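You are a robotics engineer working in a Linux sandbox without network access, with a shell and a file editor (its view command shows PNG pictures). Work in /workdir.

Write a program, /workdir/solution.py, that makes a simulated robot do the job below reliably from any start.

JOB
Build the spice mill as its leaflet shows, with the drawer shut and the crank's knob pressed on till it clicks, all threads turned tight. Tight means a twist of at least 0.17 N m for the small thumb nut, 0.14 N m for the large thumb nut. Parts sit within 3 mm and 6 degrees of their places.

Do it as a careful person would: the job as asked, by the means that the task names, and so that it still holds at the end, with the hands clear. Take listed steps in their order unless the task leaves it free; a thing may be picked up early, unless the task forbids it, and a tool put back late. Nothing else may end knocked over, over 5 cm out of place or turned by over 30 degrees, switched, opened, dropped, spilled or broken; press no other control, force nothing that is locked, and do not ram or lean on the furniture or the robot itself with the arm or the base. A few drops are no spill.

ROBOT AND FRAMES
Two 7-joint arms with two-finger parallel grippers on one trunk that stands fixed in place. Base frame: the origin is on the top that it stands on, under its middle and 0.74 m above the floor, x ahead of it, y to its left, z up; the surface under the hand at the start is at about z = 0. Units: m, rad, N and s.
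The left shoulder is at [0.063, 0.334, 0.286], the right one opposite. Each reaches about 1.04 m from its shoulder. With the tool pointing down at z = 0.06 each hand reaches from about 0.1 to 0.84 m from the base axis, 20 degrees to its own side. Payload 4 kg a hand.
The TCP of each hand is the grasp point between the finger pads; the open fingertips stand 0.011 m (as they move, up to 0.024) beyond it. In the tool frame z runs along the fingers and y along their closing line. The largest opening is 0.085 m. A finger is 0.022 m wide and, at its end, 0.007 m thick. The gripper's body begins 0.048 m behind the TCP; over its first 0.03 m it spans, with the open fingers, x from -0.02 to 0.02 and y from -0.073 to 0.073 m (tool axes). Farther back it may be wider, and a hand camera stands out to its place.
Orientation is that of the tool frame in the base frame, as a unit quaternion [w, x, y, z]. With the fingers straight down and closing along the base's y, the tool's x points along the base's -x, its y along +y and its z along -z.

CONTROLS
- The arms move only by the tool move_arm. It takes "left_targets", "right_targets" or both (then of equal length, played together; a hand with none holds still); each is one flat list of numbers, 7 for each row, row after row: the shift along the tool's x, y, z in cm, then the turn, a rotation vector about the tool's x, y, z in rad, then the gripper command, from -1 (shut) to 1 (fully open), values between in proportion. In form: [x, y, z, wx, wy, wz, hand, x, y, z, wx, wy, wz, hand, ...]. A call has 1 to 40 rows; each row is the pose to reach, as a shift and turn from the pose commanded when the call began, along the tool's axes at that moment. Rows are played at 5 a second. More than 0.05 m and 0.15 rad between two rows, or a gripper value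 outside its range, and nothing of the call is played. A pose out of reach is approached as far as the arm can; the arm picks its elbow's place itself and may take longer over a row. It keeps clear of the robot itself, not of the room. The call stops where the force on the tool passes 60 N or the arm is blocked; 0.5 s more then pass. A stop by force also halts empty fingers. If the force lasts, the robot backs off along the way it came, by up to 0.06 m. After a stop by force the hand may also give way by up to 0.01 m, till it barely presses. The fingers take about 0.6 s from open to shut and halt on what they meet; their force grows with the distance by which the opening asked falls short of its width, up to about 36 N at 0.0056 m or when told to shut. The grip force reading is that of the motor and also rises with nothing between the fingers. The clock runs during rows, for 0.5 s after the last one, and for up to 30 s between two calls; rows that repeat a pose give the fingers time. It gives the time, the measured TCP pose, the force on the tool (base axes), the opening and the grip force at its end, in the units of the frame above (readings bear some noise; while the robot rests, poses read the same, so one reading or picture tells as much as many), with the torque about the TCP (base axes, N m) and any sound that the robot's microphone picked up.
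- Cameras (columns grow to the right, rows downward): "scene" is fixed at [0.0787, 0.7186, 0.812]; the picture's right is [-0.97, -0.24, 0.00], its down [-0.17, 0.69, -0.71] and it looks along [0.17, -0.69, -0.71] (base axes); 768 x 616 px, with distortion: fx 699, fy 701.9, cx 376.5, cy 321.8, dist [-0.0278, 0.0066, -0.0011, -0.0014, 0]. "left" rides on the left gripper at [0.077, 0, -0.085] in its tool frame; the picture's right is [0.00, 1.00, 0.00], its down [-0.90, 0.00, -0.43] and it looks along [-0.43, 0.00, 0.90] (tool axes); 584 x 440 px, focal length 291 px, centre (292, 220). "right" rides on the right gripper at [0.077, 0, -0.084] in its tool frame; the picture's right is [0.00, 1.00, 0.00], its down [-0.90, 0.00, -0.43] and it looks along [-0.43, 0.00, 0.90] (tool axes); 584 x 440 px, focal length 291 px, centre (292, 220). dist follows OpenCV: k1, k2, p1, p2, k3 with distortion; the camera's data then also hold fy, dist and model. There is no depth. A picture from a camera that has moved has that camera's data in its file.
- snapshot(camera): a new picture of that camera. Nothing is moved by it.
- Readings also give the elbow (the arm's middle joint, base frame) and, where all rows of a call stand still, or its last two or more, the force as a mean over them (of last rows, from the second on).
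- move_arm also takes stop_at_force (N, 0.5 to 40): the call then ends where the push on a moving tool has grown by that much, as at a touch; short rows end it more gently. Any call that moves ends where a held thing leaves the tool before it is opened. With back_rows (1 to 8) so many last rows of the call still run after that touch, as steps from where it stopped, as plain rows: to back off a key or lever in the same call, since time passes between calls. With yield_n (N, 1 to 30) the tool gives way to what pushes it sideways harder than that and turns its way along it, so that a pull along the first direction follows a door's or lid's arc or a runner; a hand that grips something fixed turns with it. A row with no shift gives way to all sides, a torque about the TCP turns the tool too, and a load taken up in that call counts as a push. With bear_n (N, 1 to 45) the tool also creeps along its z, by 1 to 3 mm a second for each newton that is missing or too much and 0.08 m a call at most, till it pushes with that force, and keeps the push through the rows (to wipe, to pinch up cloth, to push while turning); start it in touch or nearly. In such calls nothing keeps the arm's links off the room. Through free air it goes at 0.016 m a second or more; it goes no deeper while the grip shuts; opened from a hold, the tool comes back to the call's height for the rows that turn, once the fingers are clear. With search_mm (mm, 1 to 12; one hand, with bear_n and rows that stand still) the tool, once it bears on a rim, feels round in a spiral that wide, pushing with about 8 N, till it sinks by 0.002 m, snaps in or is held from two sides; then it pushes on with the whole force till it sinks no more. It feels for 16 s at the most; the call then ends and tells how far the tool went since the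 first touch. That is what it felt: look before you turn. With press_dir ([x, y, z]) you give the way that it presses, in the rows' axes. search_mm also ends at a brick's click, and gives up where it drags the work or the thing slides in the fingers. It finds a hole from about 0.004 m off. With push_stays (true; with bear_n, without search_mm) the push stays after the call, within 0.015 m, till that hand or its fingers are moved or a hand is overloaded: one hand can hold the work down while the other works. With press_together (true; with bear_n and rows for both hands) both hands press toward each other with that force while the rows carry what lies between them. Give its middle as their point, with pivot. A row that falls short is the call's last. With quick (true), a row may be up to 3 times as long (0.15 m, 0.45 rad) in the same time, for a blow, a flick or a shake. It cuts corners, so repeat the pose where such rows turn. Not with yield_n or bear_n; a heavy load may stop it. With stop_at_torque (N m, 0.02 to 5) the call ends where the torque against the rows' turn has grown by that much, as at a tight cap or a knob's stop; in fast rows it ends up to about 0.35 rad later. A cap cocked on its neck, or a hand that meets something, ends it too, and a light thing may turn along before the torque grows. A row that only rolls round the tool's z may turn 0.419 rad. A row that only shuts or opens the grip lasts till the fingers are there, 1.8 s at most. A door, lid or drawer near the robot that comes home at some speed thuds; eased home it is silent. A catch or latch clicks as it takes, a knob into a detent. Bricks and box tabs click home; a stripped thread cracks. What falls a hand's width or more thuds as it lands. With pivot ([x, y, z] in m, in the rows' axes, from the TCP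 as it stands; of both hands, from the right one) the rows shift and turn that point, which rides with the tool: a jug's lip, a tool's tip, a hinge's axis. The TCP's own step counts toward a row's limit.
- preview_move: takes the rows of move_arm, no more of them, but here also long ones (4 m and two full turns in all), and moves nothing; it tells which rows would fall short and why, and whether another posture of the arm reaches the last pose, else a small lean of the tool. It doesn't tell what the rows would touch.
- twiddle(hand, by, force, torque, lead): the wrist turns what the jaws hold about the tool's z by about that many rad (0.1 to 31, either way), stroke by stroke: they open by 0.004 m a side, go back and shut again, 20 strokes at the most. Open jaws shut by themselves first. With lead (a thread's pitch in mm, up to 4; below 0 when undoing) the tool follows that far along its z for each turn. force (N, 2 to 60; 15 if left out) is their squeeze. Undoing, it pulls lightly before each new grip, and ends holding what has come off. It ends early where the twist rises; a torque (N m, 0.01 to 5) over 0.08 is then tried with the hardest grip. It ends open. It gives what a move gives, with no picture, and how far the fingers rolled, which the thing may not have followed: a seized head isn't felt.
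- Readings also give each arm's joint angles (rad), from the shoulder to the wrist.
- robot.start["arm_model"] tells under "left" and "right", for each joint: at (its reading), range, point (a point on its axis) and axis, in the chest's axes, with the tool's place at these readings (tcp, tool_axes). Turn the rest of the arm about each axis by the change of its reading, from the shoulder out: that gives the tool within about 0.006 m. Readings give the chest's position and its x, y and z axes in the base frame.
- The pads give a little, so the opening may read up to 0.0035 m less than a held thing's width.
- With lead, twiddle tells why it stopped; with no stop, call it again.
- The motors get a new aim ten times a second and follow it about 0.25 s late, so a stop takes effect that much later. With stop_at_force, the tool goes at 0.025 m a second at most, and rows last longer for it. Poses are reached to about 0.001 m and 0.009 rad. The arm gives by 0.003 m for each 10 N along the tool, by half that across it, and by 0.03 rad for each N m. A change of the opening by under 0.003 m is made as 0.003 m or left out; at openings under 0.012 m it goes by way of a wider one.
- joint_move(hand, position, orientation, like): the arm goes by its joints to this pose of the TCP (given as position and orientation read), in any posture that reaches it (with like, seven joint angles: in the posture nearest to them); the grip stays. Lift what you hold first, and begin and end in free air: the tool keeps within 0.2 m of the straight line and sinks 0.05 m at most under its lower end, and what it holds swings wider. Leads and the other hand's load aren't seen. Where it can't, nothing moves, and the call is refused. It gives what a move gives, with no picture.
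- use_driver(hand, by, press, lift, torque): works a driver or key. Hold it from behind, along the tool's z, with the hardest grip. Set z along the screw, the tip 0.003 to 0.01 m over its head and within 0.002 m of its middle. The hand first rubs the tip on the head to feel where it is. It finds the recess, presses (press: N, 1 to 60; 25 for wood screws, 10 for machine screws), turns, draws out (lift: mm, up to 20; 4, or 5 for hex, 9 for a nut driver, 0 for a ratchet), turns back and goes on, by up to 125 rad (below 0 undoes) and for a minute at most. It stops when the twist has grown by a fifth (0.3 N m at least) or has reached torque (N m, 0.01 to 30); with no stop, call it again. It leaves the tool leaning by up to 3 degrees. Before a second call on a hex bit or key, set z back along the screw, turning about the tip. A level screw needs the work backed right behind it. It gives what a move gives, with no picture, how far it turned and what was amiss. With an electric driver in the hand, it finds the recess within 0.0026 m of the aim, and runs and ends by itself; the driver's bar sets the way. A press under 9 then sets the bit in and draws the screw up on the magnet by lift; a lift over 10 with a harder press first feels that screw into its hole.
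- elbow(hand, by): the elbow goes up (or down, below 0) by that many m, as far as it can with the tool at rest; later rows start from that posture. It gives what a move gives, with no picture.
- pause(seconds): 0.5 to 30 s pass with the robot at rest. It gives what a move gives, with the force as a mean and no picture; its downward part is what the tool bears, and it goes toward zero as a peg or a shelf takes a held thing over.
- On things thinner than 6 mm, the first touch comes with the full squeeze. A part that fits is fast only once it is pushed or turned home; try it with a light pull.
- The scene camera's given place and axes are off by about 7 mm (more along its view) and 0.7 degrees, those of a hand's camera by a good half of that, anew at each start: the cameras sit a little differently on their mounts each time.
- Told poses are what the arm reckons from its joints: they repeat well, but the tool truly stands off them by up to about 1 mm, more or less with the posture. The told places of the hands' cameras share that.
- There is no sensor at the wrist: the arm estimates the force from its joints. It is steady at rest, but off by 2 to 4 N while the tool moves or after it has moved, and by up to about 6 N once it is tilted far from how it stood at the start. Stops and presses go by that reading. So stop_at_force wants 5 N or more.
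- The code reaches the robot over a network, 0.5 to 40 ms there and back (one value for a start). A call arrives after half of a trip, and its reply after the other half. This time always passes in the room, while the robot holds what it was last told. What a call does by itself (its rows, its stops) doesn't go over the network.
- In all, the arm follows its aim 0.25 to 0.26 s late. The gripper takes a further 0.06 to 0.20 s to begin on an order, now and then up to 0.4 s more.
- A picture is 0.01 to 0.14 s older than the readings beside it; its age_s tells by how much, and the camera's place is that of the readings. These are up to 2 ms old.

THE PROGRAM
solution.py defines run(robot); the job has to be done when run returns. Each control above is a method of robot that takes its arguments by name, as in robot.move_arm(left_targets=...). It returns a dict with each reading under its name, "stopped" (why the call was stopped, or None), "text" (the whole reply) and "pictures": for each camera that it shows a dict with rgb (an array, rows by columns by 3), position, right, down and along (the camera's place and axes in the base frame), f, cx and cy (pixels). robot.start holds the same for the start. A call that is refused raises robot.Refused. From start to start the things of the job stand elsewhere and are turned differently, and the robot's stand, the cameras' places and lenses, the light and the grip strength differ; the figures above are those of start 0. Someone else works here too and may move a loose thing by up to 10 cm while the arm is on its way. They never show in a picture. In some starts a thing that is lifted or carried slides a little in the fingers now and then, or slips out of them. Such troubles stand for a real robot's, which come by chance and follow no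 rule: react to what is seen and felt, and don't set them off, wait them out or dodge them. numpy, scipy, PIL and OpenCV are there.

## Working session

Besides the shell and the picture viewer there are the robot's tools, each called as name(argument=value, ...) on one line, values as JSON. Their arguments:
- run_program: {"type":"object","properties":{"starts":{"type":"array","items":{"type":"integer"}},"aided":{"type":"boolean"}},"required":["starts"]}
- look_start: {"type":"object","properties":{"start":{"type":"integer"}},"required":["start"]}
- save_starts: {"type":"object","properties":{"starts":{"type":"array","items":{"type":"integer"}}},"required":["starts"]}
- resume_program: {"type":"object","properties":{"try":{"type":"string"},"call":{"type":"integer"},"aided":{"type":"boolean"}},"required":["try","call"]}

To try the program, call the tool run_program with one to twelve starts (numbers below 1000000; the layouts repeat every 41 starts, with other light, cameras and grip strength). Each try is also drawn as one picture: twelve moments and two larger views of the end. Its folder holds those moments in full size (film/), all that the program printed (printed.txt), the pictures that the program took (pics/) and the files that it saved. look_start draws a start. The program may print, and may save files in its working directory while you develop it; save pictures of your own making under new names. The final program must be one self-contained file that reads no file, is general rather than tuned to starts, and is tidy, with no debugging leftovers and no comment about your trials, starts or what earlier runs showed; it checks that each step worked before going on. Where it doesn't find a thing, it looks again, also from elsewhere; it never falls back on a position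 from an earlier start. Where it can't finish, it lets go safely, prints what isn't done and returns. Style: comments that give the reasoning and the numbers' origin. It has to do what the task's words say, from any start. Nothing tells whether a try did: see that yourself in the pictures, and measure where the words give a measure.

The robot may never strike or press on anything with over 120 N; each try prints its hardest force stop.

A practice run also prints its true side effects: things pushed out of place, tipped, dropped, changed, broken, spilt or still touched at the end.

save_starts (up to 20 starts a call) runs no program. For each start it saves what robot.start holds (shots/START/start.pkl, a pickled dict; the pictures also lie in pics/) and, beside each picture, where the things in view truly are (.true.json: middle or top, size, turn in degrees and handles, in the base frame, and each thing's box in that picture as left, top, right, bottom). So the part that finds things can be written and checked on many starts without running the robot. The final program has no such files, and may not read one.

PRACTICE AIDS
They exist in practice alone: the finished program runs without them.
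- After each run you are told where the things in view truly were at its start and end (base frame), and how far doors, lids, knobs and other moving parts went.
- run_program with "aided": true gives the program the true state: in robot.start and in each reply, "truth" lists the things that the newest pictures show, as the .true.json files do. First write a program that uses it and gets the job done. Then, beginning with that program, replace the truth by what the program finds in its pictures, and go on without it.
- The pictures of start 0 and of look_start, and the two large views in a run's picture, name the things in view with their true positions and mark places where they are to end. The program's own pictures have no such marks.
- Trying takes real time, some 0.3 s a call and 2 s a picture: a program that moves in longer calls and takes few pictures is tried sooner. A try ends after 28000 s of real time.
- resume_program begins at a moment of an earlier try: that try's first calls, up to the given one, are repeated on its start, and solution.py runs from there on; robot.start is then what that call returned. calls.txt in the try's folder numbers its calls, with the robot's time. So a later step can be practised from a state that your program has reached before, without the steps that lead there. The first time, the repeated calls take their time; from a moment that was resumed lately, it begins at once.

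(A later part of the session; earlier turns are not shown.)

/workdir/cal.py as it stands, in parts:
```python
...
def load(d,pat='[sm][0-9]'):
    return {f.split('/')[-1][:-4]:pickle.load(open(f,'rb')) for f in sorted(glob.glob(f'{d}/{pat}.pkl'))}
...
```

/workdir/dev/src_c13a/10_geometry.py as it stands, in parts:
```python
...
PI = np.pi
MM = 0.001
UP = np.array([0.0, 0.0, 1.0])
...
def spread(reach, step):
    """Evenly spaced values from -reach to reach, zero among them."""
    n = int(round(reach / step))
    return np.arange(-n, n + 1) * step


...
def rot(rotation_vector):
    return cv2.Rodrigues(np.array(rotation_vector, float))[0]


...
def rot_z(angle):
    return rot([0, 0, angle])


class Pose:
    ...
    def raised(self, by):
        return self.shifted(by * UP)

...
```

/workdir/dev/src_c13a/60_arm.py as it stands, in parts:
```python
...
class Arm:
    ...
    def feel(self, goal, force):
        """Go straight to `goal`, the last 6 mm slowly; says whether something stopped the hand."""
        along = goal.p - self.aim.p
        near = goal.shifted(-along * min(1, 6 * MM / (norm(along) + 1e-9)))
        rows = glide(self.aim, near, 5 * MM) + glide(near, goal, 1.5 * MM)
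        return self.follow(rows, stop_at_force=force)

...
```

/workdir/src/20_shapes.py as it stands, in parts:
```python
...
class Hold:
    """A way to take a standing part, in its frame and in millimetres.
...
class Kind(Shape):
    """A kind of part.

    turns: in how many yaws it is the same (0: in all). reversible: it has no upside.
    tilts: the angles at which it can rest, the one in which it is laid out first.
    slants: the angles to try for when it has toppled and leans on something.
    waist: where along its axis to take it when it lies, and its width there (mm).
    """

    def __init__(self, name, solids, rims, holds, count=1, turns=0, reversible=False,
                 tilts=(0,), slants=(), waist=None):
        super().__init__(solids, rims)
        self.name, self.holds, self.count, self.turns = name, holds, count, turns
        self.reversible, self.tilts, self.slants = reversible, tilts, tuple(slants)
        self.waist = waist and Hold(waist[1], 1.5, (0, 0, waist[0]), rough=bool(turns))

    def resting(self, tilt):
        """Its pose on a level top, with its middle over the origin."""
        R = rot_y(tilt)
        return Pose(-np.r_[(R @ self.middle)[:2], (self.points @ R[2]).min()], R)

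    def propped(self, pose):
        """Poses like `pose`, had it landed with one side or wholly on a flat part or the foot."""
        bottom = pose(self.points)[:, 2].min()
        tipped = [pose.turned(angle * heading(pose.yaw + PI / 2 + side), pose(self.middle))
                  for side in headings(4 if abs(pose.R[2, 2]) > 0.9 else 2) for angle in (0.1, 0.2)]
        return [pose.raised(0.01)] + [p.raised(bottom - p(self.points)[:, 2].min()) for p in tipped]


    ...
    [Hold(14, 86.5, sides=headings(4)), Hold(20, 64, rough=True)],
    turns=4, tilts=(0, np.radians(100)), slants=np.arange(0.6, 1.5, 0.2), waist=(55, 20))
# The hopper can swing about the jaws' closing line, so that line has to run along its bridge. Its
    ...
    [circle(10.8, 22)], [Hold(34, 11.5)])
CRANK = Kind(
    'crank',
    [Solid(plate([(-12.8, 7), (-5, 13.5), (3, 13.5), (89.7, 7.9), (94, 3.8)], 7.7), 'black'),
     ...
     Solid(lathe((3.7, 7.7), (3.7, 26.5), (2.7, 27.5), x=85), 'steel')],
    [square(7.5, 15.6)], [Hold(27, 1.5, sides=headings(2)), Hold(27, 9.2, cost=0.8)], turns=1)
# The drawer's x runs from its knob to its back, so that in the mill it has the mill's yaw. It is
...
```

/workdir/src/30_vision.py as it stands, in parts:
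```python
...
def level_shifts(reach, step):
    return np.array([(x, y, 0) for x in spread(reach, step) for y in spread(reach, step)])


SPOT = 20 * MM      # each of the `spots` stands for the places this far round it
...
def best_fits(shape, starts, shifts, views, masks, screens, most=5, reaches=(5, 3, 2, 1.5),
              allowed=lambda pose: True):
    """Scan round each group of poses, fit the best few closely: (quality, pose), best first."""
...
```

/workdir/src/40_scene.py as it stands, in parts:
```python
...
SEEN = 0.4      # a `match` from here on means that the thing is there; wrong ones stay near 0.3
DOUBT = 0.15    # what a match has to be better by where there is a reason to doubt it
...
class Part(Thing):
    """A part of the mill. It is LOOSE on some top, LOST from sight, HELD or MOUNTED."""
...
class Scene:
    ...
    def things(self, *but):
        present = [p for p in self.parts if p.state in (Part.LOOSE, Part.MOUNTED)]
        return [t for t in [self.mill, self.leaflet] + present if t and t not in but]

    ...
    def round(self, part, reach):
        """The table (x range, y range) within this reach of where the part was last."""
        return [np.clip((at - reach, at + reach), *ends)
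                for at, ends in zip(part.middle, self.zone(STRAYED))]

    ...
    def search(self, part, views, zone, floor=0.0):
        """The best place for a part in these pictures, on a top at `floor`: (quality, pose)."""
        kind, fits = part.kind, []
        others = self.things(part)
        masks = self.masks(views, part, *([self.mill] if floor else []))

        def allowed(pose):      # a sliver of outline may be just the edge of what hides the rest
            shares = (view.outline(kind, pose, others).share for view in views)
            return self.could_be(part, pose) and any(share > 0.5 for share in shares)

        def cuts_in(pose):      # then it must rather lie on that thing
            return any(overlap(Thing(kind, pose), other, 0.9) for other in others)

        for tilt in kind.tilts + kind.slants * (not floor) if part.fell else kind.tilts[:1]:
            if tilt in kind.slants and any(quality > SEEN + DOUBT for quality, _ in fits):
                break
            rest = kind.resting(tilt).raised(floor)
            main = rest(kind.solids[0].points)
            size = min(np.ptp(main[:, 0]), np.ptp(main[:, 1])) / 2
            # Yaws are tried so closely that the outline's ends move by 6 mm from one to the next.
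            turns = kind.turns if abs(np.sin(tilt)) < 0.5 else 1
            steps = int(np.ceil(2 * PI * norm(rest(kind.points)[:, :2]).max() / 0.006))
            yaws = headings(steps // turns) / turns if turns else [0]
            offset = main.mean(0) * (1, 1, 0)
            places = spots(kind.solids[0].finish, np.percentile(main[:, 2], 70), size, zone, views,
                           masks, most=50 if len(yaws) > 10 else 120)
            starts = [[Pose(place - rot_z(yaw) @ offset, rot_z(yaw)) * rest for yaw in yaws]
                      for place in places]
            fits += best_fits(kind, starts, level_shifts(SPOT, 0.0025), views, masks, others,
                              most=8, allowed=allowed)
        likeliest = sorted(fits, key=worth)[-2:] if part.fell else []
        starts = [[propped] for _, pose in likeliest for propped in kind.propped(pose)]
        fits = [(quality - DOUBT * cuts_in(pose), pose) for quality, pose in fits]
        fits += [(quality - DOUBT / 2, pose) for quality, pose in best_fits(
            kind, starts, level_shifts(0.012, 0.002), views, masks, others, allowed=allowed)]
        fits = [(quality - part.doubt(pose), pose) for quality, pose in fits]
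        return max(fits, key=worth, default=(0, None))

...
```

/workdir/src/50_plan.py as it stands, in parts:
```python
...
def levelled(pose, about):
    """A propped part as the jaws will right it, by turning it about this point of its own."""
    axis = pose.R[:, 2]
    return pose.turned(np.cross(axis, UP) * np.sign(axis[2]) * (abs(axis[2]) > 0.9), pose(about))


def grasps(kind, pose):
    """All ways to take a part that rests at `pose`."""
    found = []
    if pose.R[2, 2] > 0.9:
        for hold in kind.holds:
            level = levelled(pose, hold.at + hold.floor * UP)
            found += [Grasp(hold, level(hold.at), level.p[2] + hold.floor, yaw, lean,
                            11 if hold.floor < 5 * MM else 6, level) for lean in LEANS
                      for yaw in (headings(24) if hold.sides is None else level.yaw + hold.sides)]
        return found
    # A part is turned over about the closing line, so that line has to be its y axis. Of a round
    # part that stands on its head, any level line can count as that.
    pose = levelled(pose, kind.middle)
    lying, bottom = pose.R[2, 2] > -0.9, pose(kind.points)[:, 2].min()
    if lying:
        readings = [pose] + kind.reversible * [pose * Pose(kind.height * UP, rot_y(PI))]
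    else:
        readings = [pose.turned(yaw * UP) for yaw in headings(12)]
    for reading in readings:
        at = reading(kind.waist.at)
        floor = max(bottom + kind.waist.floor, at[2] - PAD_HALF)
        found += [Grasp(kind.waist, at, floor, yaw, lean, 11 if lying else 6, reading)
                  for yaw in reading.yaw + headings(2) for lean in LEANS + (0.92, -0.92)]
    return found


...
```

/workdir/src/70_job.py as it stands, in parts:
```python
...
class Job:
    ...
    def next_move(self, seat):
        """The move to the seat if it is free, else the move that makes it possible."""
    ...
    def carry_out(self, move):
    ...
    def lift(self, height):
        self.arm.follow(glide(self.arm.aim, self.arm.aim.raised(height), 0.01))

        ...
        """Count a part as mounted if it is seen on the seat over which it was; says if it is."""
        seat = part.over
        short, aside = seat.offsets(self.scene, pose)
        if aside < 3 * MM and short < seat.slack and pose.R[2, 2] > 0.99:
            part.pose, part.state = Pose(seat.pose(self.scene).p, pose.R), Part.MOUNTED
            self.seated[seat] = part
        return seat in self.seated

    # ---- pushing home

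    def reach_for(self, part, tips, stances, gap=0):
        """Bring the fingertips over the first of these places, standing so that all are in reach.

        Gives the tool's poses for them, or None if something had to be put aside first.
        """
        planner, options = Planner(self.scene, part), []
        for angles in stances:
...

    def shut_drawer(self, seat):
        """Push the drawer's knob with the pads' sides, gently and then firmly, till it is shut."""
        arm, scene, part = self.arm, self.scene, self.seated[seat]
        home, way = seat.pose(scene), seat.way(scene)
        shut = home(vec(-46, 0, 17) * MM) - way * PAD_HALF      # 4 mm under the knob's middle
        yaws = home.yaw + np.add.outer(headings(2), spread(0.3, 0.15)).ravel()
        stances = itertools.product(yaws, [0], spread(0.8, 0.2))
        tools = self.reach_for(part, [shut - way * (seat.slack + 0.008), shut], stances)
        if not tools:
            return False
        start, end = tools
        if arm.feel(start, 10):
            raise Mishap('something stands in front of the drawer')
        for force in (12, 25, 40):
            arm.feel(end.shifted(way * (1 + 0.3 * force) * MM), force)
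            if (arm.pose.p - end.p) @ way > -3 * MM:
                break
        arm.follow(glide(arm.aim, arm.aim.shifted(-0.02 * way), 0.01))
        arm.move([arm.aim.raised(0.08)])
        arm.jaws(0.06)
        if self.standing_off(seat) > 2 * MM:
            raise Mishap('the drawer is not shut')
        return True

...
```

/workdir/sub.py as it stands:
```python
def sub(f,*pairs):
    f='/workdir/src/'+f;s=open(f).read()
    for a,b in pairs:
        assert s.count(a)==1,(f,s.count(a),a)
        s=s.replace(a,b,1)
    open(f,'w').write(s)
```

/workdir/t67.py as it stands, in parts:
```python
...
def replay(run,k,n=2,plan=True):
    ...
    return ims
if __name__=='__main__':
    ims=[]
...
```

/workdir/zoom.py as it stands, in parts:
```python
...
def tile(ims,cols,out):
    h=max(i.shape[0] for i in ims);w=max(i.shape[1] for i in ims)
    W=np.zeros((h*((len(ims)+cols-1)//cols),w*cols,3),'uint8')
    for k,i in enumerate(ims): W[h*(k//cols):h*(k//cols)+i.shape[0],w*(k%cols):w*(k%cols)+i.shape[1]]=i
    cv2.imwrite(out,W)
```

```bash
cd /workdir && cat src/10_geometry.py src/60_arm.py; cat dev/hooks.py | head -120; cat build.py
```

```text
"""Builds the spice mill as its leaflet shows, with the right arm and its hand camera.

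The mill and its parts are modelled as convex bodies, whose outlines are fitted to the edges in
pictures. The same bodies tell the planner where the hand has room. Each part is looked at closely,
taken, felt onto its rod or stud and then checked in a picture. A part that is in the way is put
aside; one that has been moved or has slipped out is looked for again, and stood up if it lies.
"""
import contextlib
import itertools
from functools import cached_property, lru_cache

import cv2
import numpy as np
from scipy.spatial import ConvexHull
from scipy.spatial.transform import Rotation

PI = np.pi
MM = 0.001
UP = np.array([0.0, 0.0, 1.0])


# ---------------------------------------------------------------- geometry

def vec(*values):
    return np.array(values, float)


def norm(v):
    return np.linalg.norm(v, axis=-1)


def wrap(angle, period=2 * PI):
    """The angle, brought into half a period either side of zero."""
    return (angle + period / 2) % period - period / 2


def spread(reach, step):
    """Evenly spaced values from -reach to reach, zero among them."""
    n = int(round(reach / step))
    return np.arange(-n, n + 1) * step


def lattice(zone, step, height):
    """Level points, in rows and columns, all over a zone (x range, y range)."""
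    return np.stack(np.meshgrid(*(np.arange(*ends, step) for ends in zone), [height]), -1)[:, :, 0]


def headings(n):
    return np.arange(n) * 2 * PI / n


def heading(angle):
    return vec(np.cos(angle), np.sin(angle), 0)


def rot(rotation_vector):
    return cv2.Rodrigues(np.array(rotation_vector, float))[0]


def rot_vector(matrix):
    return Rotation.from_matrix(matrix).as_rotvec()


def rot_y(angle):
    return rot([0, angle, 0])


def rot_z(angle):
    return rot([0, 0, angle])


class Pose:
    """A rigid placement. `a * b` chains two, `a(points)` maps points into the outer frame."""

    def __init__(self, p=(0, 0, 0), R=None):
        self.p = np.array(p, float)
        self.R = np.eye(3) if R is None else R

    def __mul__(self, other):
        return Pose(self(other.p), self.R @ other.R)

    def __call__(self, points):
        return np.asarray(points, float) @ self.R.T + self.p

    def inverse(self):
        return Pose(-self.R.T @ self.p, self.R.T)

    def shifted(self, by):
        return Pose(self.p + by, self.R)

    def raised(self, by):
        return self.shifted(by * UP)

    def at_height(self, z):
        return self.raised(z - self.p[2])

    def turned(self, rotation_vector, about=None):
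        """Turned about an axis of the outer frame through `about` (default: its own origin)."""
        about = self.p if about is None else about
        turn = rot(rotation_vector)
        return Pose(about + turn @ (self.p - about), turn @ self.R)

    def nudged(self, six, about=None):
        """Shifted by the first three numbers and turned by the last three, in outer axes."""
        return self.turned(six[3:6], about).shifted(six[:3])

    def angle_to(self, other):
        return norm(rot_vector(self.R.T @ other.R))

    @property
    def yaw(self):
        """Heading of the frame, read from its y axis: that stays level under a lean."""
        return np.arctan2(-self.R[0, 1], self.R[1, 1])


def tool_pose(p, yaw, lean=0.0, cant=0.0):
    """Fingers down, the camera looking toward `yaw`.

    `lean` tips the tool about its closing line; above zero the camera goes to the upper side.
    `cant` tips the closing line itself, which only an empty hand can afford.
    """
    return Pose(p, rot_z(yaw) @ rot([cant, 0, 0]) @ rot_y(lean) @ np.diag([-1.0, 1.0, -1.0]))


def lean_of(tool):
    return np.arctan2(tool.R[2, 0], -tool.R[2, 2])


def angles_of(tool):
    return vec(tool.yaw, lean_of(tool), np.arcsin(tool.R[2, 1]))


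def tilt_of(tool):
    return np.arccos(min(1, -tool.R[2, 2]))



# ---------------------------------------------------------------- the arm

class Mishap(Exception):
    """Something went wrong that another try may put right."""


class Slip(Mishap):
    """The part has left the fingers."""


class Short(Mishap):
    """The arm could not bring the hand to a pose."""


def hand_pose(reply, hand):
    w, x, y, z = reply[hand + '_orientation']
    return Pose(reply[hand + '_position'], Rotation.from_quat([x, y, z, w]).as_matrix())


def joint_target(tool, joints):
    """The arguments of joint_move for a pose and a posture."""
    x, y, z, w = Rotation.from_matrix(tool.R).as_quat().tolist()
    return {'position': tool.p.tolist(), 'orientation': [w, x, y, z], 'like': joints.tolist()}


class Arm:
    """The right arm. Rows count from the commanded pose, which `aim` keeps track of."""

    def __init__(self, robot):
        self.robot, self.reply = robot, robot.start
        self.aim, self.opening, self.heard = self.pose, 0.085, ''

    @property
    def pose(self):
        return hand_pose(self.reply, 'right')

    @property
    def gap(self):
        return self.reply['right_finger_gap']

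    @property
    def joints(self):
        return self.reply['right_joint angles']

    @property
    def wound_up(self):
        """Whether rows have left the arm in a posture far from the one that plans count on."""
        planned = posture(self.pose)
        return planned is None or np.abs(planned - self.joints).max() > 1.5

    def call(self, control, **arguments):
        """Use one of the robot's controls; gives why it stopped, or an empty string."""
        try:
            self.reply = getattr(self.robot, control)(**arguments)
        except self.robot.Refused as refusal:
            raise Mishap(f'{control} was refused: {refusal}') from refusal
        self.aim = self.pose
        self.heard += str(self.reply.get('heard') or '')
        stopped = self.reply['stopped'] or ''
        if 'left the tool' in stopped or 'shut on nothing' in stopped:
            raise Slip(stopped)
        return stopped

    def picture(self):
        return self.robot.snapshot(camera='right')['pictures']['right']

    def follow(self, poses, **options):
        """Play poses as rows, in as few calls as will do; says whether a touch ended them."""
        while poses:
            start, back = self.aim, self.aim.inverse()
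            # A rotation vector is ambiguous near half a turn, so a call stays under that.
            n = next((i for i, pose in enumerate(poses[:40]) if start.angle_to(pose) > 2.5), 40)
            part, poses = poses[:max(n, 1)], poses[max(n, 1):]
            rows = [np.r_[100 * step.p, rot_vector(step.R), self.opening / 0.0425 - 1]
                    for step in (back * pose for pose in part)]
            stopped = self.call('move_arm', right_targets=np.ravel(rows).tolist(), **options)
            if 'as much as was asked' in stopped:
                # The aim now lies on the rows' line, as far along as the tool got.
                nearest = min(part, key=lambda pose: norm(pose.p - self.pose.p))
                along = part[-1].p - ([start] + part)[-2].p
                along /= norm(along) + 1e-9
                self.aim = nearest.shifted(along * (along @ (self.pose.p - nearest.p)))
                return True
            if 'bear_n' not in options:
                if stopped:
                    raise Mishap(stopped)
                self.aim = part[-1]
        return False

    def move(self, poses):
        """Go through free air. Counting from the measured pose takes out what error there is."""
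        for way in (poses, poses[-1:]):
            self.aim = self.pose
            rows = [row for a, b in zip([self.aim] + way, way) for row in glide(a, b)]
            self.follow(rows + rows[-1:])
            if self.is_at(poses[-1]):
                return
            if norm(self.pose.p - poses[-1].p) > 0.02 or self.pose.angle_to(poses[-1]) > 0.2:
                break
        raise Short('the hand fell short')

    def is_at(self, tool):
        return norm(self.pose.p - tool.p) < 3.5 * MM and self.pose.angle_to(tool) < 0.03

    def feel(self, goal, force):
        """Go straight to `goal`, the last 6 mm slowly; says whether something stopped the hand."""
        along = goal.p - self.aim.p
        near = goal.shifted(-along * min(1, 6 * MM / (norm(along) + 1e-9)))
        rows = glide(self.aim, near, 5 * MM) + glide(near, goal, 1.5 * MM)
        return self.follow(rows, stop_at_force=force)

    def bear(self, force, poses=None, way=-UP, **options):
        """Creep on until the hand pushes with this force, while it stands or goes through poses."""
        self.aim = self.pose
        self.follow(poses or [self.aim] * 8, bear_n=force, press_dir=(way @ self.aim.R).tolist(),
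                    **options)

    def stir(self):
        """Bear down lightly and wobble twice round, to slide a part off a ledge on its rod."""
        here = self.pose
        rounds = [here.turned(0.012 * np.cross(heading(a), UP)).shifted(MM * heading(a))
                  for a in np.arange(1, 17) * PI / 4]
        self.bear(7, rounds + [here])

    def push_to(self, goal):
        """Push toward `goal` with up to 45 N, for which the aim has to lead the hand by 15 mm."""
        if not self.follow(glide(self.aim, goal.raised(-15 * MM), 1.5 * MM), stop_at_force=40):
            self.follow([self.pose])    # ease off, or the hand would lunge when it lets go

    def screw(self, by, torque, pitch):
        """Turn on what is between the jaws; says whether the twist rose to `torque`."""
        stopped = self.call('twiddle', hand='right', by=by, force=15, torque=torque, lead=pitch)
        return 'torque asked for' in stopped

    def jaws(self, opening):
        self.opening = opening
        self.follow([self.aim])

    def jump(self, tool):
        """Take the hand from one hub to another by its joints.

        Rows let the elbow wander off over time; this brings it back up.
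        """
        try:
            self.call('joint_move', hand='right', **joint_target(tool, posture(tool)))
        except Mishap:
            pass        # then rows have to do
        if not self.is_at(tool):
            ways = [glide(self.pose, tool, long_way=long_way) for long_way in (False, True)]
            self.move(min(ways, key=lambda way: sum(posture(pose) is None for pose in way)))

    def park_the_other(self):
        """Swing the left arm out to the left, clear of the work and of the right arm."""
        for *place, yaw in ((0.25, 0.6, 0.45, 0), (0.12, 0.66, 0.45, 2.14), (0.3, 0.6, 0.42, PI)):
            tool = tool_pose(place, yaw)
            joints = posture(tool, SHOULDER * (1, -1, 1))
            try:
                self.call('joint_move', hand='left', **joint_target(tool, joints))
            except Mishap:
                continue
            if norm(hand_pose(self.reply, 'left').p - tool.p) < 0.05:
                return
        raise Trouble('the left arm can not be moved out of the way')


# ================================================================ DEV HOOKS (not part of the final program)
import pickle as _pk, time as _tm, traceback as _tb, base64 as _b64, zlib as _zl
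np.set_printoptions(suppress=True, linewidth=250, precision=3)
_LOG = open('log.txt', 'w')
_N = {'call': 0, 'pic': 0, 'job': None}
def _log(*a):
    print(*a, file=_LOG, flush=True)
def _mm(v): return np.round(np.asarray(v) * 1e3, 1).tolist()
def _ps(P): return 'None' if P is None else f'{_mm(P.p)} yaw {P.yaw:.3f} up {np.round(P.R[:, 2], 3).tolist()}'
def _tool(P): return f'{_mm(P.p)} yaw {P.yaw:.3f} lean {lean_of(P):.3f}'
def _plain(P): return None if P is None else (P.p.tolist(), P.R.tolist())
def _unplain(d): return None if d is None else Pose(d[0], np.array(d[1]))
def _state(J):
    S = J.scene
    return dict(camera={k: (v.tolist() if hasattr(v, 'tolist') else v) for k, v in S.camera.__dict__.items()},
                mill=S.mill and _plain(S.mill.pose), leaflet=S.leaflet and _plain(S.leaflet.pose), counter=S.counter and float(S.counter),
                parts=[dict(pose=_plain(p.pose), state=p.state, fell=p.fell) for p in S.parts],
                strays=[s.tolist() for s in S.strays], seated={SEATS.index(s): S.parts.index(p) for s, p in J.seated.items()},
                finished=[SEATS.index(s) for s in J.finished], held=_plain(J.held), call=_N['call'], opening=J.arm.opening,
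                part=J.move and S.parts.index(J.move.part))
def _restore(J, d):
    S = J.scene
    S.camera.__dict__.update({k: np.array(v) if isinstance(v, list) else v for k, v in d['camera'].items()})
    S.mill = d['mill'] and Thing(MILL, _unplain(d['mill'])); S.leaflet = d['leaflet'] and Thing(LEAFLET, _unplain(d['leaflet'])); S.counter = d['counter']
    for p, e in zip(S.parts, d['parts']): p.pose, p.state, p.fell = _unplain(e['pose']), e['state'], e['fell']
    S.strays = [np.array(s) for s in d['strays']]
    J.seated = {SEATS[i]: S.parts[j] for i, j in d['seated'].items()}; J.finished = [SEATS[i] for i in d['finished']]
    if hasattr(J, 'arm'): J.arm.opening = d['opening']
    _N['call'] = d['call']

_call = Arm.call
def _logged_call(self, control, **a):
    if control == 'twiddle' and DEV.get('no_twiddle'):
        _log('   (twiddle skipped)'); return 'torque asked for'
    want = None
    if control == 'move_arm':
        r = np.reshape(a['right_targets'], (-1, 7)); want = self.aim * Pose(r[-1, :3] / 100, rot(r[-1, 3:6]))
    before = self.reply
    try:
        return _call(self, control, **a)
    finally:
        R = self.reply
        if R is before:
            _log('   REFUSED', control, {k: v for k, v in a.items() if k != 'right_targets'})
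        else:
            _N['call'] += 1
            opts = {k: (np.round(v, 2).tolist() if k != 'hand' else v) for k, v in a.items() if k not in ('right_targets', 'position', 'orientation', 'camera')}
            err = f' n{len(r)} err {_mm(self.pose.p - want.p)} {self.pose.angle_to(want):.3f}' if want else ''
            txt = (R['stopped'] or '')[:150] if R['stopped'] else ''
            txt = 'TOUCH ' + txt[:18] if 'as much as was asked' in txt else txt
            if 'search_mm' in a or control == 'twiddle' or 'bear_n' in a: txt += ' || ' + ' '.join(l for l in R['text'].split('\n') if not l.startswith(('left_', 'right_', 'chest', 'clock')))[:400]
            _log(f"  {_N['call']} t{R['clock']:.1f} {control} {opts or ''} {_tool(self.pose)}{err} F{np.round(R['right_contact_force'], 1).tolist()} g{R['right_finger_gap'] * 1e3:.1f} q{np.round(R['right_joint angles'], 1).tolist()}", R.get('heard') or '', txt)
Arm.call = _logged_call
def _picture(self):
    R = self.robot.snapshot(camera='right'); _N['call'] += 1
    pic = dict(R['pictures']['right']); pic['rgb'] = cv2.imencode('.png', pic['rgb'])[1].tobytes()
    _pk.dump(dict(pic=pic, gap=self.gap, state=_state(_N['job']), truth=R.get('truth')), open(f"p{_N['call']:03d}.pkl", 'wb'))
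    _log(f"  {_N['call']} PIC")
    return R['pictures']['right']
Arm.picture = _picture

def _wrap(cls, name, before=None, after=None):
    f = getattr(cls, name)
    def g(self, *a, **k):
        if before: _log(before(self, *a, **k))
        t = _tm.process_time(); r = f(self, *a, **k); t = _tm.process_time() - t
        if after: _log(after(self, r, *a, **k), f'({t:.1f}s)' if t > 3 else '')
        return r
    setattr(cls, name, g)
def _loc(S, P): return 'None' if P is None else _ps(S.mill.pose.inverse() * P)
_wrap(Scene, 'find_mill', after=lambda s, r, v: f'find_mill {r} {s.mill and _ps(s.mill.pose)}')
_wrap(Scene, 'calibrate', after=lambda s, r, v: f'calibrate {r} {_ps(s.mill.pose)} fix {_mm(s.camera.fix)}')
_wrap(Scene, 'find_room', after=lambda s, r, v: f'find_room {r} {s.leaflet and _ps(s.leaflet.pose)} {s.counter}')
_wrap(Scene, 'search', after=lambda s, r, p, v, z, floor=0: f'search {p.kind.name} floor {floor:.3f} q {r[0]:.2f} {_ps(r[1])}')
_wrap(Scene, 'refit', after=lambda s, r, p, v: f'refit {p.kind.name} q {r[0]:.2f} moved {r[1] and _mm(r[1].p - p.pose.p)} {r[1] and round(r[1].angle_to(p.pose), 3)}')
_wrap(Scene, 'along_seat', after=lambda s, r, p, seat, *v: f'along_seat {p.kind.name} q {r[0]:.2f} off {_mm(r[1].p - seat.pose(s).p)} yaw {wrap(r[1].yaw - seat.pose(s).yaw, 2 * PI / (p.kind.turns or 1e9)):.3f}')
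_wrap(Job, 'carry_out', before=lambda j, m: f'MOVE {m.part.kind.name} {"seat" if m.seat else "ASIDE"} cost {m.cost:.2f} hold {m.grasp.hold.width * 1e3:.1f} from {_tool(m.grasp.tool)} to {_tool(m.tool)}')
_wrap(Job, 'note', before=lambda j, m: f'MISHAP {type(m).__name__}: {str(m)[:200]}')
_wrap(Job, 'hunt', before=lambda j, p, *a: f'HUNT {p.kind.name} {_ps(p.pose)}')
_wrap(Job, 'take_aim', after=lambda j, r, *a: f'take_aim shift [0, 0, 0] slid {_mm(j.arm.pose.R @ (j.held.p - j.move.grasp.held.p))} turn {np.round(j.arm.pose.R @ rot_vector(j.held.R @ j.move.grasp.held.R.T), 3).tolist()}')
_wrap(Job, 'let_go', before=lambda j: f'let_go {j.held and _loc(j.scene, j.arm.pose * j.held)}')

_persist = Job.persist
def _logged_persist(self, step, seat):
    if seat in self.finished or step.__name__ == 'place' and seat in self.seated: return
    if SEATS.index(seat) >= DEV.get('stop', 99): raise Trouble('dev stop')
    if step.__name__ == 'place' or isinstance(seat, (DrawerSeat, KnobSeat, NutSeat)):
        _log(f"==== {SEATS.index(seat)} {step.__name__} {seat.kind.name} call {_N['call']} t {self.arm.reply['clock']:.0f}")
        _pk.dump(_state(self), open(f"c{_N['call']:03d}.pkl", 'wb'))
    return _persist(self, step, seat)
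Job.persist = _logged_persist
_init = Job.__init__
def _logged_init(self, robot):
    _init(self, robot); _N['job'] = self
    if DEV.get('resume'):
        _restore(self, _pk.loads(_zl.decompress(_b64.b64decode(DEV['resume'])))); self.look_round = lambda: None
Job.__init__ = _logged_init
_run = run
def run(robot):
    try:
        _run(robot)
    except Exception:
        _log(_tb.format_exc()); print('CRASH', _tb.format_exc()[-300:])
    J = _N['job']; text = open('log.txt').read()
    _log('END', J.arm.reply['clock']); print('t', round(J.arm.reply['clock']), 'mishaps', text.count('MISHAP'), 'hunts', text.count('HUNT'), 'aside', text.count('ASIDE'))
_wrap(Job, 'sight_crank', after=lambda j, r: f'sight_crank {j.scene.crank_swing:.3f}')
_wrap(Arm, 'stir', before=lambda a: 'STIR')
"""build.py [final] [key=value ...] ; resume=runs/xxx/cNNN.pkl"""
import sys,glob,base64,zlib
src=''.join(open(f).read() for f in sorted(glob.glob('/workdir/src/*.py')))
if 'final' not in sys.argv:
    dev={}
    for a in sys.argv[1:]:
        k,v=a.split('=');dev[k]=base64.b64encode(zlib.compress(open(v,'rb').read())).decode() if k=='resume' else v if k=='extra' else eval(v)
    src+=f'\nDEV = {dev!r}\n'+open('/workdir/dev/hooks.py').read()
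    if 'extra' in dev: src+=open(dev['extra']).read()
compile(src,'solution.py','exec');open('/workdir/solution.py','w').write(src)
```

```bash
cd /workdir && cp -r src dev/src_c14a && cat > e.py <<'E'
from sub import sub
sub('10_geometry.py',
("""def rot_y(angle):""","""def rot_x(angle):
    return rot([angle, 0, 0])


def rot_y(angle):"""),
("rot_z(yaw) @ rot([cant, 0, 0]) @ rot_y(lean)","rot_z(yaw) @ rot_x(cant) @ rot_y(lean)"))
sub('20_shapes.py',
("""    slants: the angles to try for when it has toppled and leans on something.
""","""    slants: the rarer ways to land, leaning on something or on edge, as (tilt, roll) pairs.
"""),
("""reversible, tilts, tuple(slants)""","""reversible, tilts, slants"""),
("""    def resting(self, tilt):
        \"\"\"Its pose on a level top, with its middle over the origin.\"\"\"
        R = rot_y(tilt)
""","""    def resting(self, tilt, roll=0):
        \"\"\"Its pose on a level top, with its middle over the origin.\"\"\"
        R = rot_y(tilt) @ rot_x(roll)
"""),
("""    turns=4, tilts=(0, np.radians(100)), slants=np.arange(0.6, 1.5, 0.2), waist=(55, 20))""",
"""    turns=4, tilts=(0, np.radians(100)), slants=[(tilt, 0) for tilt in np.arange(0.6, 1.5, 0.2)],
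    waist=(55, 20))"""),
("""CRANK = Kind(
""","""# On its edge the crank slopes by its taper, 4 degrees, and upside down by 7, for its pin. One grip
# can't turn it over from there, but it can stand it on end at 77 degrees, from where it tips flat.
CRANK = Kind(
"""),
("""Hold(27, 9.2, cost=0.8)], turns=1)""","""Hold(27, 9.2, cost=0.8)], turns=1,
    tilts=np.radians([0, 77, 187]), slants=np.radians([(4, 90), (4, -90)]), waist=(8, 27))"""))
sub('40_scene.py',
("""        kind, fits = part.kind, []
        others = self.things(part)
""","""        kind, others = part.kind, self.things(part)
"""),
("""        for tilt in kind.tilts + kind.slants * (not floor) if part.fell else kind.tilts[:1]:
            if tilt in kind.slants and any(quality > SEEN + DOUBT for quality, _ in fits):
                break
            rest = kind.resting(tilt).raised(floor)
""","""        def fits_at(tilt, roll=0):
            rest = kind.resting(tilt, roll).raised(floor)
"""),
("""            fits += best_fits(kind, starts, level_shifts(SPOT, 0.0025), views, masks, others,
                              most=8, allowed=allowed)
""","""            return best_fits(kind, starts, level_shifts(SPOT, 0.0025), views, masks, others,
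                             most=8, allowed=allowed)

        fits = sum(map(fits_at, kind.tilts if part.fell else kind.tilts[:1]), [])
        if part.fell and not floor and all(quality < SEEN + DOUBT for quality, _ in fits):
            fits = sum(itertools.starmap(fits_at, kind.slants), fits)
"""))
sub('50_plan.py',
("""    pose = levelled(pose, kind.middle)
    lying, bottom = pose.R[2, 2] > -0.9, pose(kind.points)[:, 2].min()
    if lying:
""","""    lying = pose.R[2, 2] > -0.9 or kind.turns
    pose = pose if lying else levelled(pose, kind.middle)
    bottom = pose(kind.points)[:, 2].min()
    if lying:
"""))
sub('70_job.py',
("""                    return True
        self.carry_out(self.next_move(seat))
        return seat in self.seated
""","""                    return True
        crank = self.scene.crank
        if crank.state == Part.LOOSE and abs(crank.pose.R[2, 1]) > 0.9:
            self.tip_over(crank)
        else:
            self.carry_out(self.next_move(seat))
        return seat in self.seated
"""),
("""    def shut_drawer(self, seat):
""","""    def tip_over(self, crank):
        \"\"\"Push the crank, which has landed on its edge, over onto its underside.

        The fingers meet it near its top and rise as that point will, or they would just shove it.
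        \"\"\"
        face, way = crank.pose((0.035, 0, 7.7 * MM)) + 6 * MM * UP, -crank.pose.R[:, 2]
        tips = [face - 8 * MM * way, face, face + 0.02 * (way + 0.4 * UP)]
        stances = itertools.product(np.arctan2(*way[1::-1]) + spread(PI, PI / 2)[1:],
                                    spread(0.3, 0.3), spread(0.3, 0.3))
        tools = self.reach_for(crank, tips, stances)
        if tools:
            crank.state = Part.LOST
            if not self.arm.feel(tools[0], 10) and not self.arm.feel(tools[1], 10):
                self.arm.feel(tools[2], 10)
            self.lift(0.02)

    def shut_drawer(self, seat):
"""),
("# ---- pushing home","# ---- pushing and turning"))
E
python e.py && python lint.py; export OMP_NUM_THREADS=1 OPENBLAS_NUM_THREADS=1; cat t78.py; cat > t79.py <<'E'
exec(open('t67.py').read().split("if __name__=='__main__'")[0])
ims=replay('035_start77',1,2,plan=False)+replay('035_start75',1,2,plan=False)
tile(ims,4,'v/a.png')
E
python t79.py; grep HUNT runs/035_start75/log.txt runs/035_start83/log.txt
```

```text
unused []
unused local way {'scene'}
unused local allows {'tool'}
unused local spiral {'distance'}
unused local spiral {'distance'}
long [] lines 2428 triple blank 0
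# inverted nuts / lower burr, dry
exec(open('t52.py').read().split("if __name__")[0])
_case=case
def case(seed,only=None):
    f,S,seat,p=_case(seed,only);pose=Pose(p.middle*(1,1,0))*p.kind.resting(0)
    p.pose=pose.turned(PI*pose.R[:,0],pose(p.kind.middle));p.fell=True
    return f,S,seat,p
for k in sys.argv[2:]: print(sum(go(s,k) for s in range(int(sys.argv[1]))),'bad')
035_start77 crank 0.58 [ 0.544 -0.787  0.009] -2.06 [ 0.122  0.    -0.993] [[0.547, -0.789, 0.012]] 14
035_start75 crank 0.65 [ 0.291 -0.339  0.014] 2.81 [0. 0. 1.] [[0.292, -0.339, 0.014]] 10
runs/035_start75/log.txt:HUNT small thumb nut [277.0, -86.6, 188.9] yaw 0.040 up [-0.001, -0.002, 1.0]
runs/035_start75/log.txt:HUNT crank [330.8, -342.3, 263.0] yaw 2.804 up [-0.0, 0.002, 1.0]
runs/035_start83/log.txt:HUNT small thumb nut [206.6, 7.4, 40.1] yaw -0.000 up [0.002, -0.001, 1.0]
runs/035_start83/log.txt:HUNT crank [476.2, -38.7, 22.0] yaw -0.446 up [0.0, -0.0, 1.0]
```

```bash
cd /workdir && cat > e.py <<'E'
from sub import sub
sub('40_scene.py',
("""        kind, others = part.kind, self.things(part)
""","""        kind, fits = part.kind, []
        others = self.things(part)
"""),
("""        def fits_at(tilt, roll=0):
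""","""        ways = [(tilt, 0) for tilt in kind.tilts] + list(kind.slants) * (not floor)
        for tilt, roll in ways if part.fell else ways[:1]:
"""),
("""            return best_fits(kind, starts, level_shifts(SPOT, 0.0025), views, masks, others,
                             most=8, allowed=allowed)

        fits = sum(map(fits_at, kind.tilts if part.fell else kind.tilts[:1]), [])
        if part.fell and not floor and all(quality < SEEN + DOUBT for quality, _ in fits):
            fits = sum(itertools.starmap(fits_at, kind.slants), fits)
""","""            fits += best_fits(kind, starts, level_shifts(SPOT, 0.0025), views, masks, others,
                              most=8, allowed=allowed)
"""))
E
python e.py && python lint.py | tail -1; export OMP_NUM_THREADS=1 OPENBLAS_NUM_THREADS=1; for r in 032_start49 033_start58 034_start57 034_start66 031_start38; do grep HUNT runs/$r/log.txt | cat -n | grep upper | sed "s/^/$r/" | cut -c1-60; done;  cat > t79.py <<'E'
exec(open('t67.py').read().split("if __name__=='__main__'")[0])
_bf=best_fits
def best_fits(kind,starts,*a,**k):
    r=_bf(kind,starts,*a,**k)
    if r and r[0][0]>.35: print('     ',round(r[0][0],2),r[0][1].R[2],r[0][1](kind.middle))
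    return r
ims=[]
for a in sys.argv[1:]:
    run,*r=a.split(',');ims+=replay(run,*map(int,r),plan=False)
tile(ims,4,'v/a.png')
E
python t79.py 035_start77,1,2 035_start75,1,2 035_start83,1,2 032_start49,0,2 033_start58,0,2 034_start66,0,2
```

```text
long [] lines 2426 triple blank 0
032_start49     1	HUNT upper burr [526.8, -206.1, 119.0] yaw
032_start49     2	HUNT upper burr [565.1, -173.3, 24.9] yaw 
033_start58     2	HUNT upper burr [530.0, -485.0, 119.5] yaw
034_start57     3	HUNT upper burr [476.2, -330.5, 227.9] yaw
034_start57     4	HUNT upper burr [493.8, -387.6, 230.3] yaw
034_start66     1	HUNT upper burr [517.6, -201.0, 139.9] yaw
031_start38     3	HUNT upper burr [514.6, -516.5, 87.3] yaw 
031_start38     4	HUNT upper burr [518.1, -535.0, 24.9] yaw 
      0.41 [0. 0. 1.] [ 0.547 -0.782  0.014]
      0.58 [ 0.122  0.    -0.993] [ 0.544 -0.787  0.009]
      0.51 [-0.07   0.998  0.   ] [ 0.529 -0.779  0.011]
      0.69 [-0.07  -0.998  0.   ] [ 0.547 -0.788  0.011]
      0.69 [-0.068 -0.978  0.199] [ 0.548 -0.789  0.014]
      0.4 [ 0.122  0.    -0.993] [ 0.442 -0.425  0.161]
      0.42 [ 0.022 -0.    -1.   ] [ 0.444 -0.432  0.165]
035_start77 crank 0.69 [ 0.547 -0.788  0.011] -0.56 [-0.07  -0.998  0.   ] [[0.547, -0.789, 0.012]] 22
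      0.65 [0. 0. 1.] [ 0.291 -0.339  0.014]
      0.6 [ 0.122  0.    -0.993] [ 0.292 -0.337  0.009]
      0.39 [-0.07   0.998  0.   ] [ 0.296 -0.342  0.011]
      0.64 [0.    0.1   0.995] [ 0.292 -0.338  0.015]
035_start75 crank 0.65 [ 0.291 -0.339  0.014] 2.81 [0. 0. 1.] [[0.292, -0.339, 0.014]] 16
      0.72 [0. 0. 1.] [ 0.51  -0.054  0.014]
      0.57 [ 0.122  0.    -0.993] [ 0.51  -0.054  0.009]
      0.42 [-0.07   0.998  0.   ] [ 0.467 -0.101  0.011]
      0.42 [-0.07  -0.998  0.   ] [ 0.465 -0.152  0.011]
      0.72 [0.    0.1   0.995] [ 0.51  -0.055  0.015]
035_start83 crank 0.72 [ 0.51  -0.054  0.014] -0.47 [0. 0. 1.] [[0.51, -0.054, 0.014]] 28
      0.52 [-0.985  0.    -0.174] [ 0.572 -0.123  0.016]
      0.43 [-0.997 -0.    -0.074] [ 0.573 -0.123  0.02 ]
032_start49 upper burr 0.52 [ 0.572 -0.123  0.016] 1.42 [-0.985  0.    -0.174] [[0.57, -0.124, 0.016]] 36
      0.85 [0. 0. 1.] [ 0.263 -0.587  0.018]
033_start58 burr ring 0.85 [ 0.263 -0.587  0.018] 0.03 [0. 0. 1.] [[0.262, -0.587, 0.018]] 0
      0.47 [-0.841  0.     0.54 ] [ 0.584 -0.193  0.046]
      0.41 [-0.932  0.     0.362] [ 0.586 -0.193  0.039]
      0.53 [-0.891  0.     0.454] [ 0.586 -0.194  0.043]
034_start66 upper burr 0.47 [ 0.584 -0.193  0.046] 0.22 [-0.841  0.     0.54 ] [[0.586, -0.194, 0.043]] 38
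```

```bash
cd /workdir && python - <<'E'
import pickle
d=pickle.load(open('runs/035_start77/p346.pkl','rb'))['state'];d['call']=343;d['opening']=.039
pickle.dump(d,open('v/r77.pkl','wb'))
E
python build.py resume=v/r77.pkl; sed -n 340,346p runs/035_start77/calls.txt | cut -c1-150
```

```text
340 1109.9 s move_arm
341 1111.6 s move_arm
342 1112.7 s move_arm
343 1114.5 s move_arm
344 1115.8 s move_arm
345 1117.3 s joint_move
346 1117.3 s snapshot
```

resume_program(try="035_start77", call=343, aided=true)

```text
start 77: the program ran to its end; ended at 1666 s after 145 calls; force stops 0; side effects: none; picture: runs/036_start77/film.png
truly, at the start (base frame, m): mill drawer middle [0.286, -0.58, 0.019], turned 13.0 degrees; lower burr middle [0.36, -0.729, 0.007], turned -171.0 degrees; copper bush middle [0.273, -0.691, 0.005], turned 75.0 degrees; upper burr middle [0.211, -0.748, 0.051], turned -8.0 degrees; green burr ring middle [0.477, -0.69, 0.018], turned 118.0 degrees; hopper middle [0.438, -0.199, 0.023], turned -8.0 degrees; pillar middle [0.17, -0.6, 0.018], turned -153.0 degrees; red fibre washer middle [0.493, -0.327, 0.004], turned -99.0 degrees; pillar middle [0.517, -0.487, 0.018], turned 40.0 degrees; red fibre washer middle [0.241, -0.256, 0.004], turned -110.0 degrees; hopper lid middle [0.269, -0.448, 0.011], turned -70.0 degrees; crank middle [0.499, -0.793, 0.014], turned 176.0 degrees; steel collar middle [0.404, -0.79, 0.004], turned -165.0 degrees; small thumb nut middle [0.182, -0.278, 0.007], turned 145.0 degrees; small thumb nut middle [0.141, -0.186, 0.007], turned 79.0 degrees; large thumb nut middle [0.08, -0.758, 0.007], turned -121.0 degrees
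truly, at the end (base frame, m): mill drawer middle [0.385, -0.507, 0.031], turned -90.0 degrees; green burr ring middle [0.396, -0.507, 0.084], turned 107.0 degrees; hopper middle [0.395, -0.508, 0.125], turned -90.0 degrees; pillar middle [0.395, -0.429, 0.084], turned -115.0 degrees; red fibre washer middle [0.395, -0.585, 0.114], turned -100.0 degrees; pillar middle [0.395, -0.585, 0.084], turned 44.0 degrees; red fibre washer middle [0.395, -0.429, 0.114], turned -56.0 degrees; hopper lid middle [0.394, -0.507, 0.153], turned -71.0 degrees; crank middle [0.395, -0.548, 0.18], turned -91.0 degrees; steel collar middle [0.395, -0.507, 0.187], turned 180.0 degrees; small thumb nut middle [0.395, -0.429, 0.125], turned 148.0 degrees; small thumb nut middle [0.395, -0.585, 0.125], turned 77.0 degrees; large thumb nut middle [0.395, -0.507, 0.199], turned -136.0 degrees; crank knob middle [0.394, -0.593, 0.19], turned -95.0 degrees; spice mill leaflet middle [0.667, -0.503, 0.133], turned -91.0 degrees; glass-topped cover middle [0.43, 0.595, 0.037], turned -90.0 degrees
t 1666 mishaps 0 hunts 2 aside 1
```

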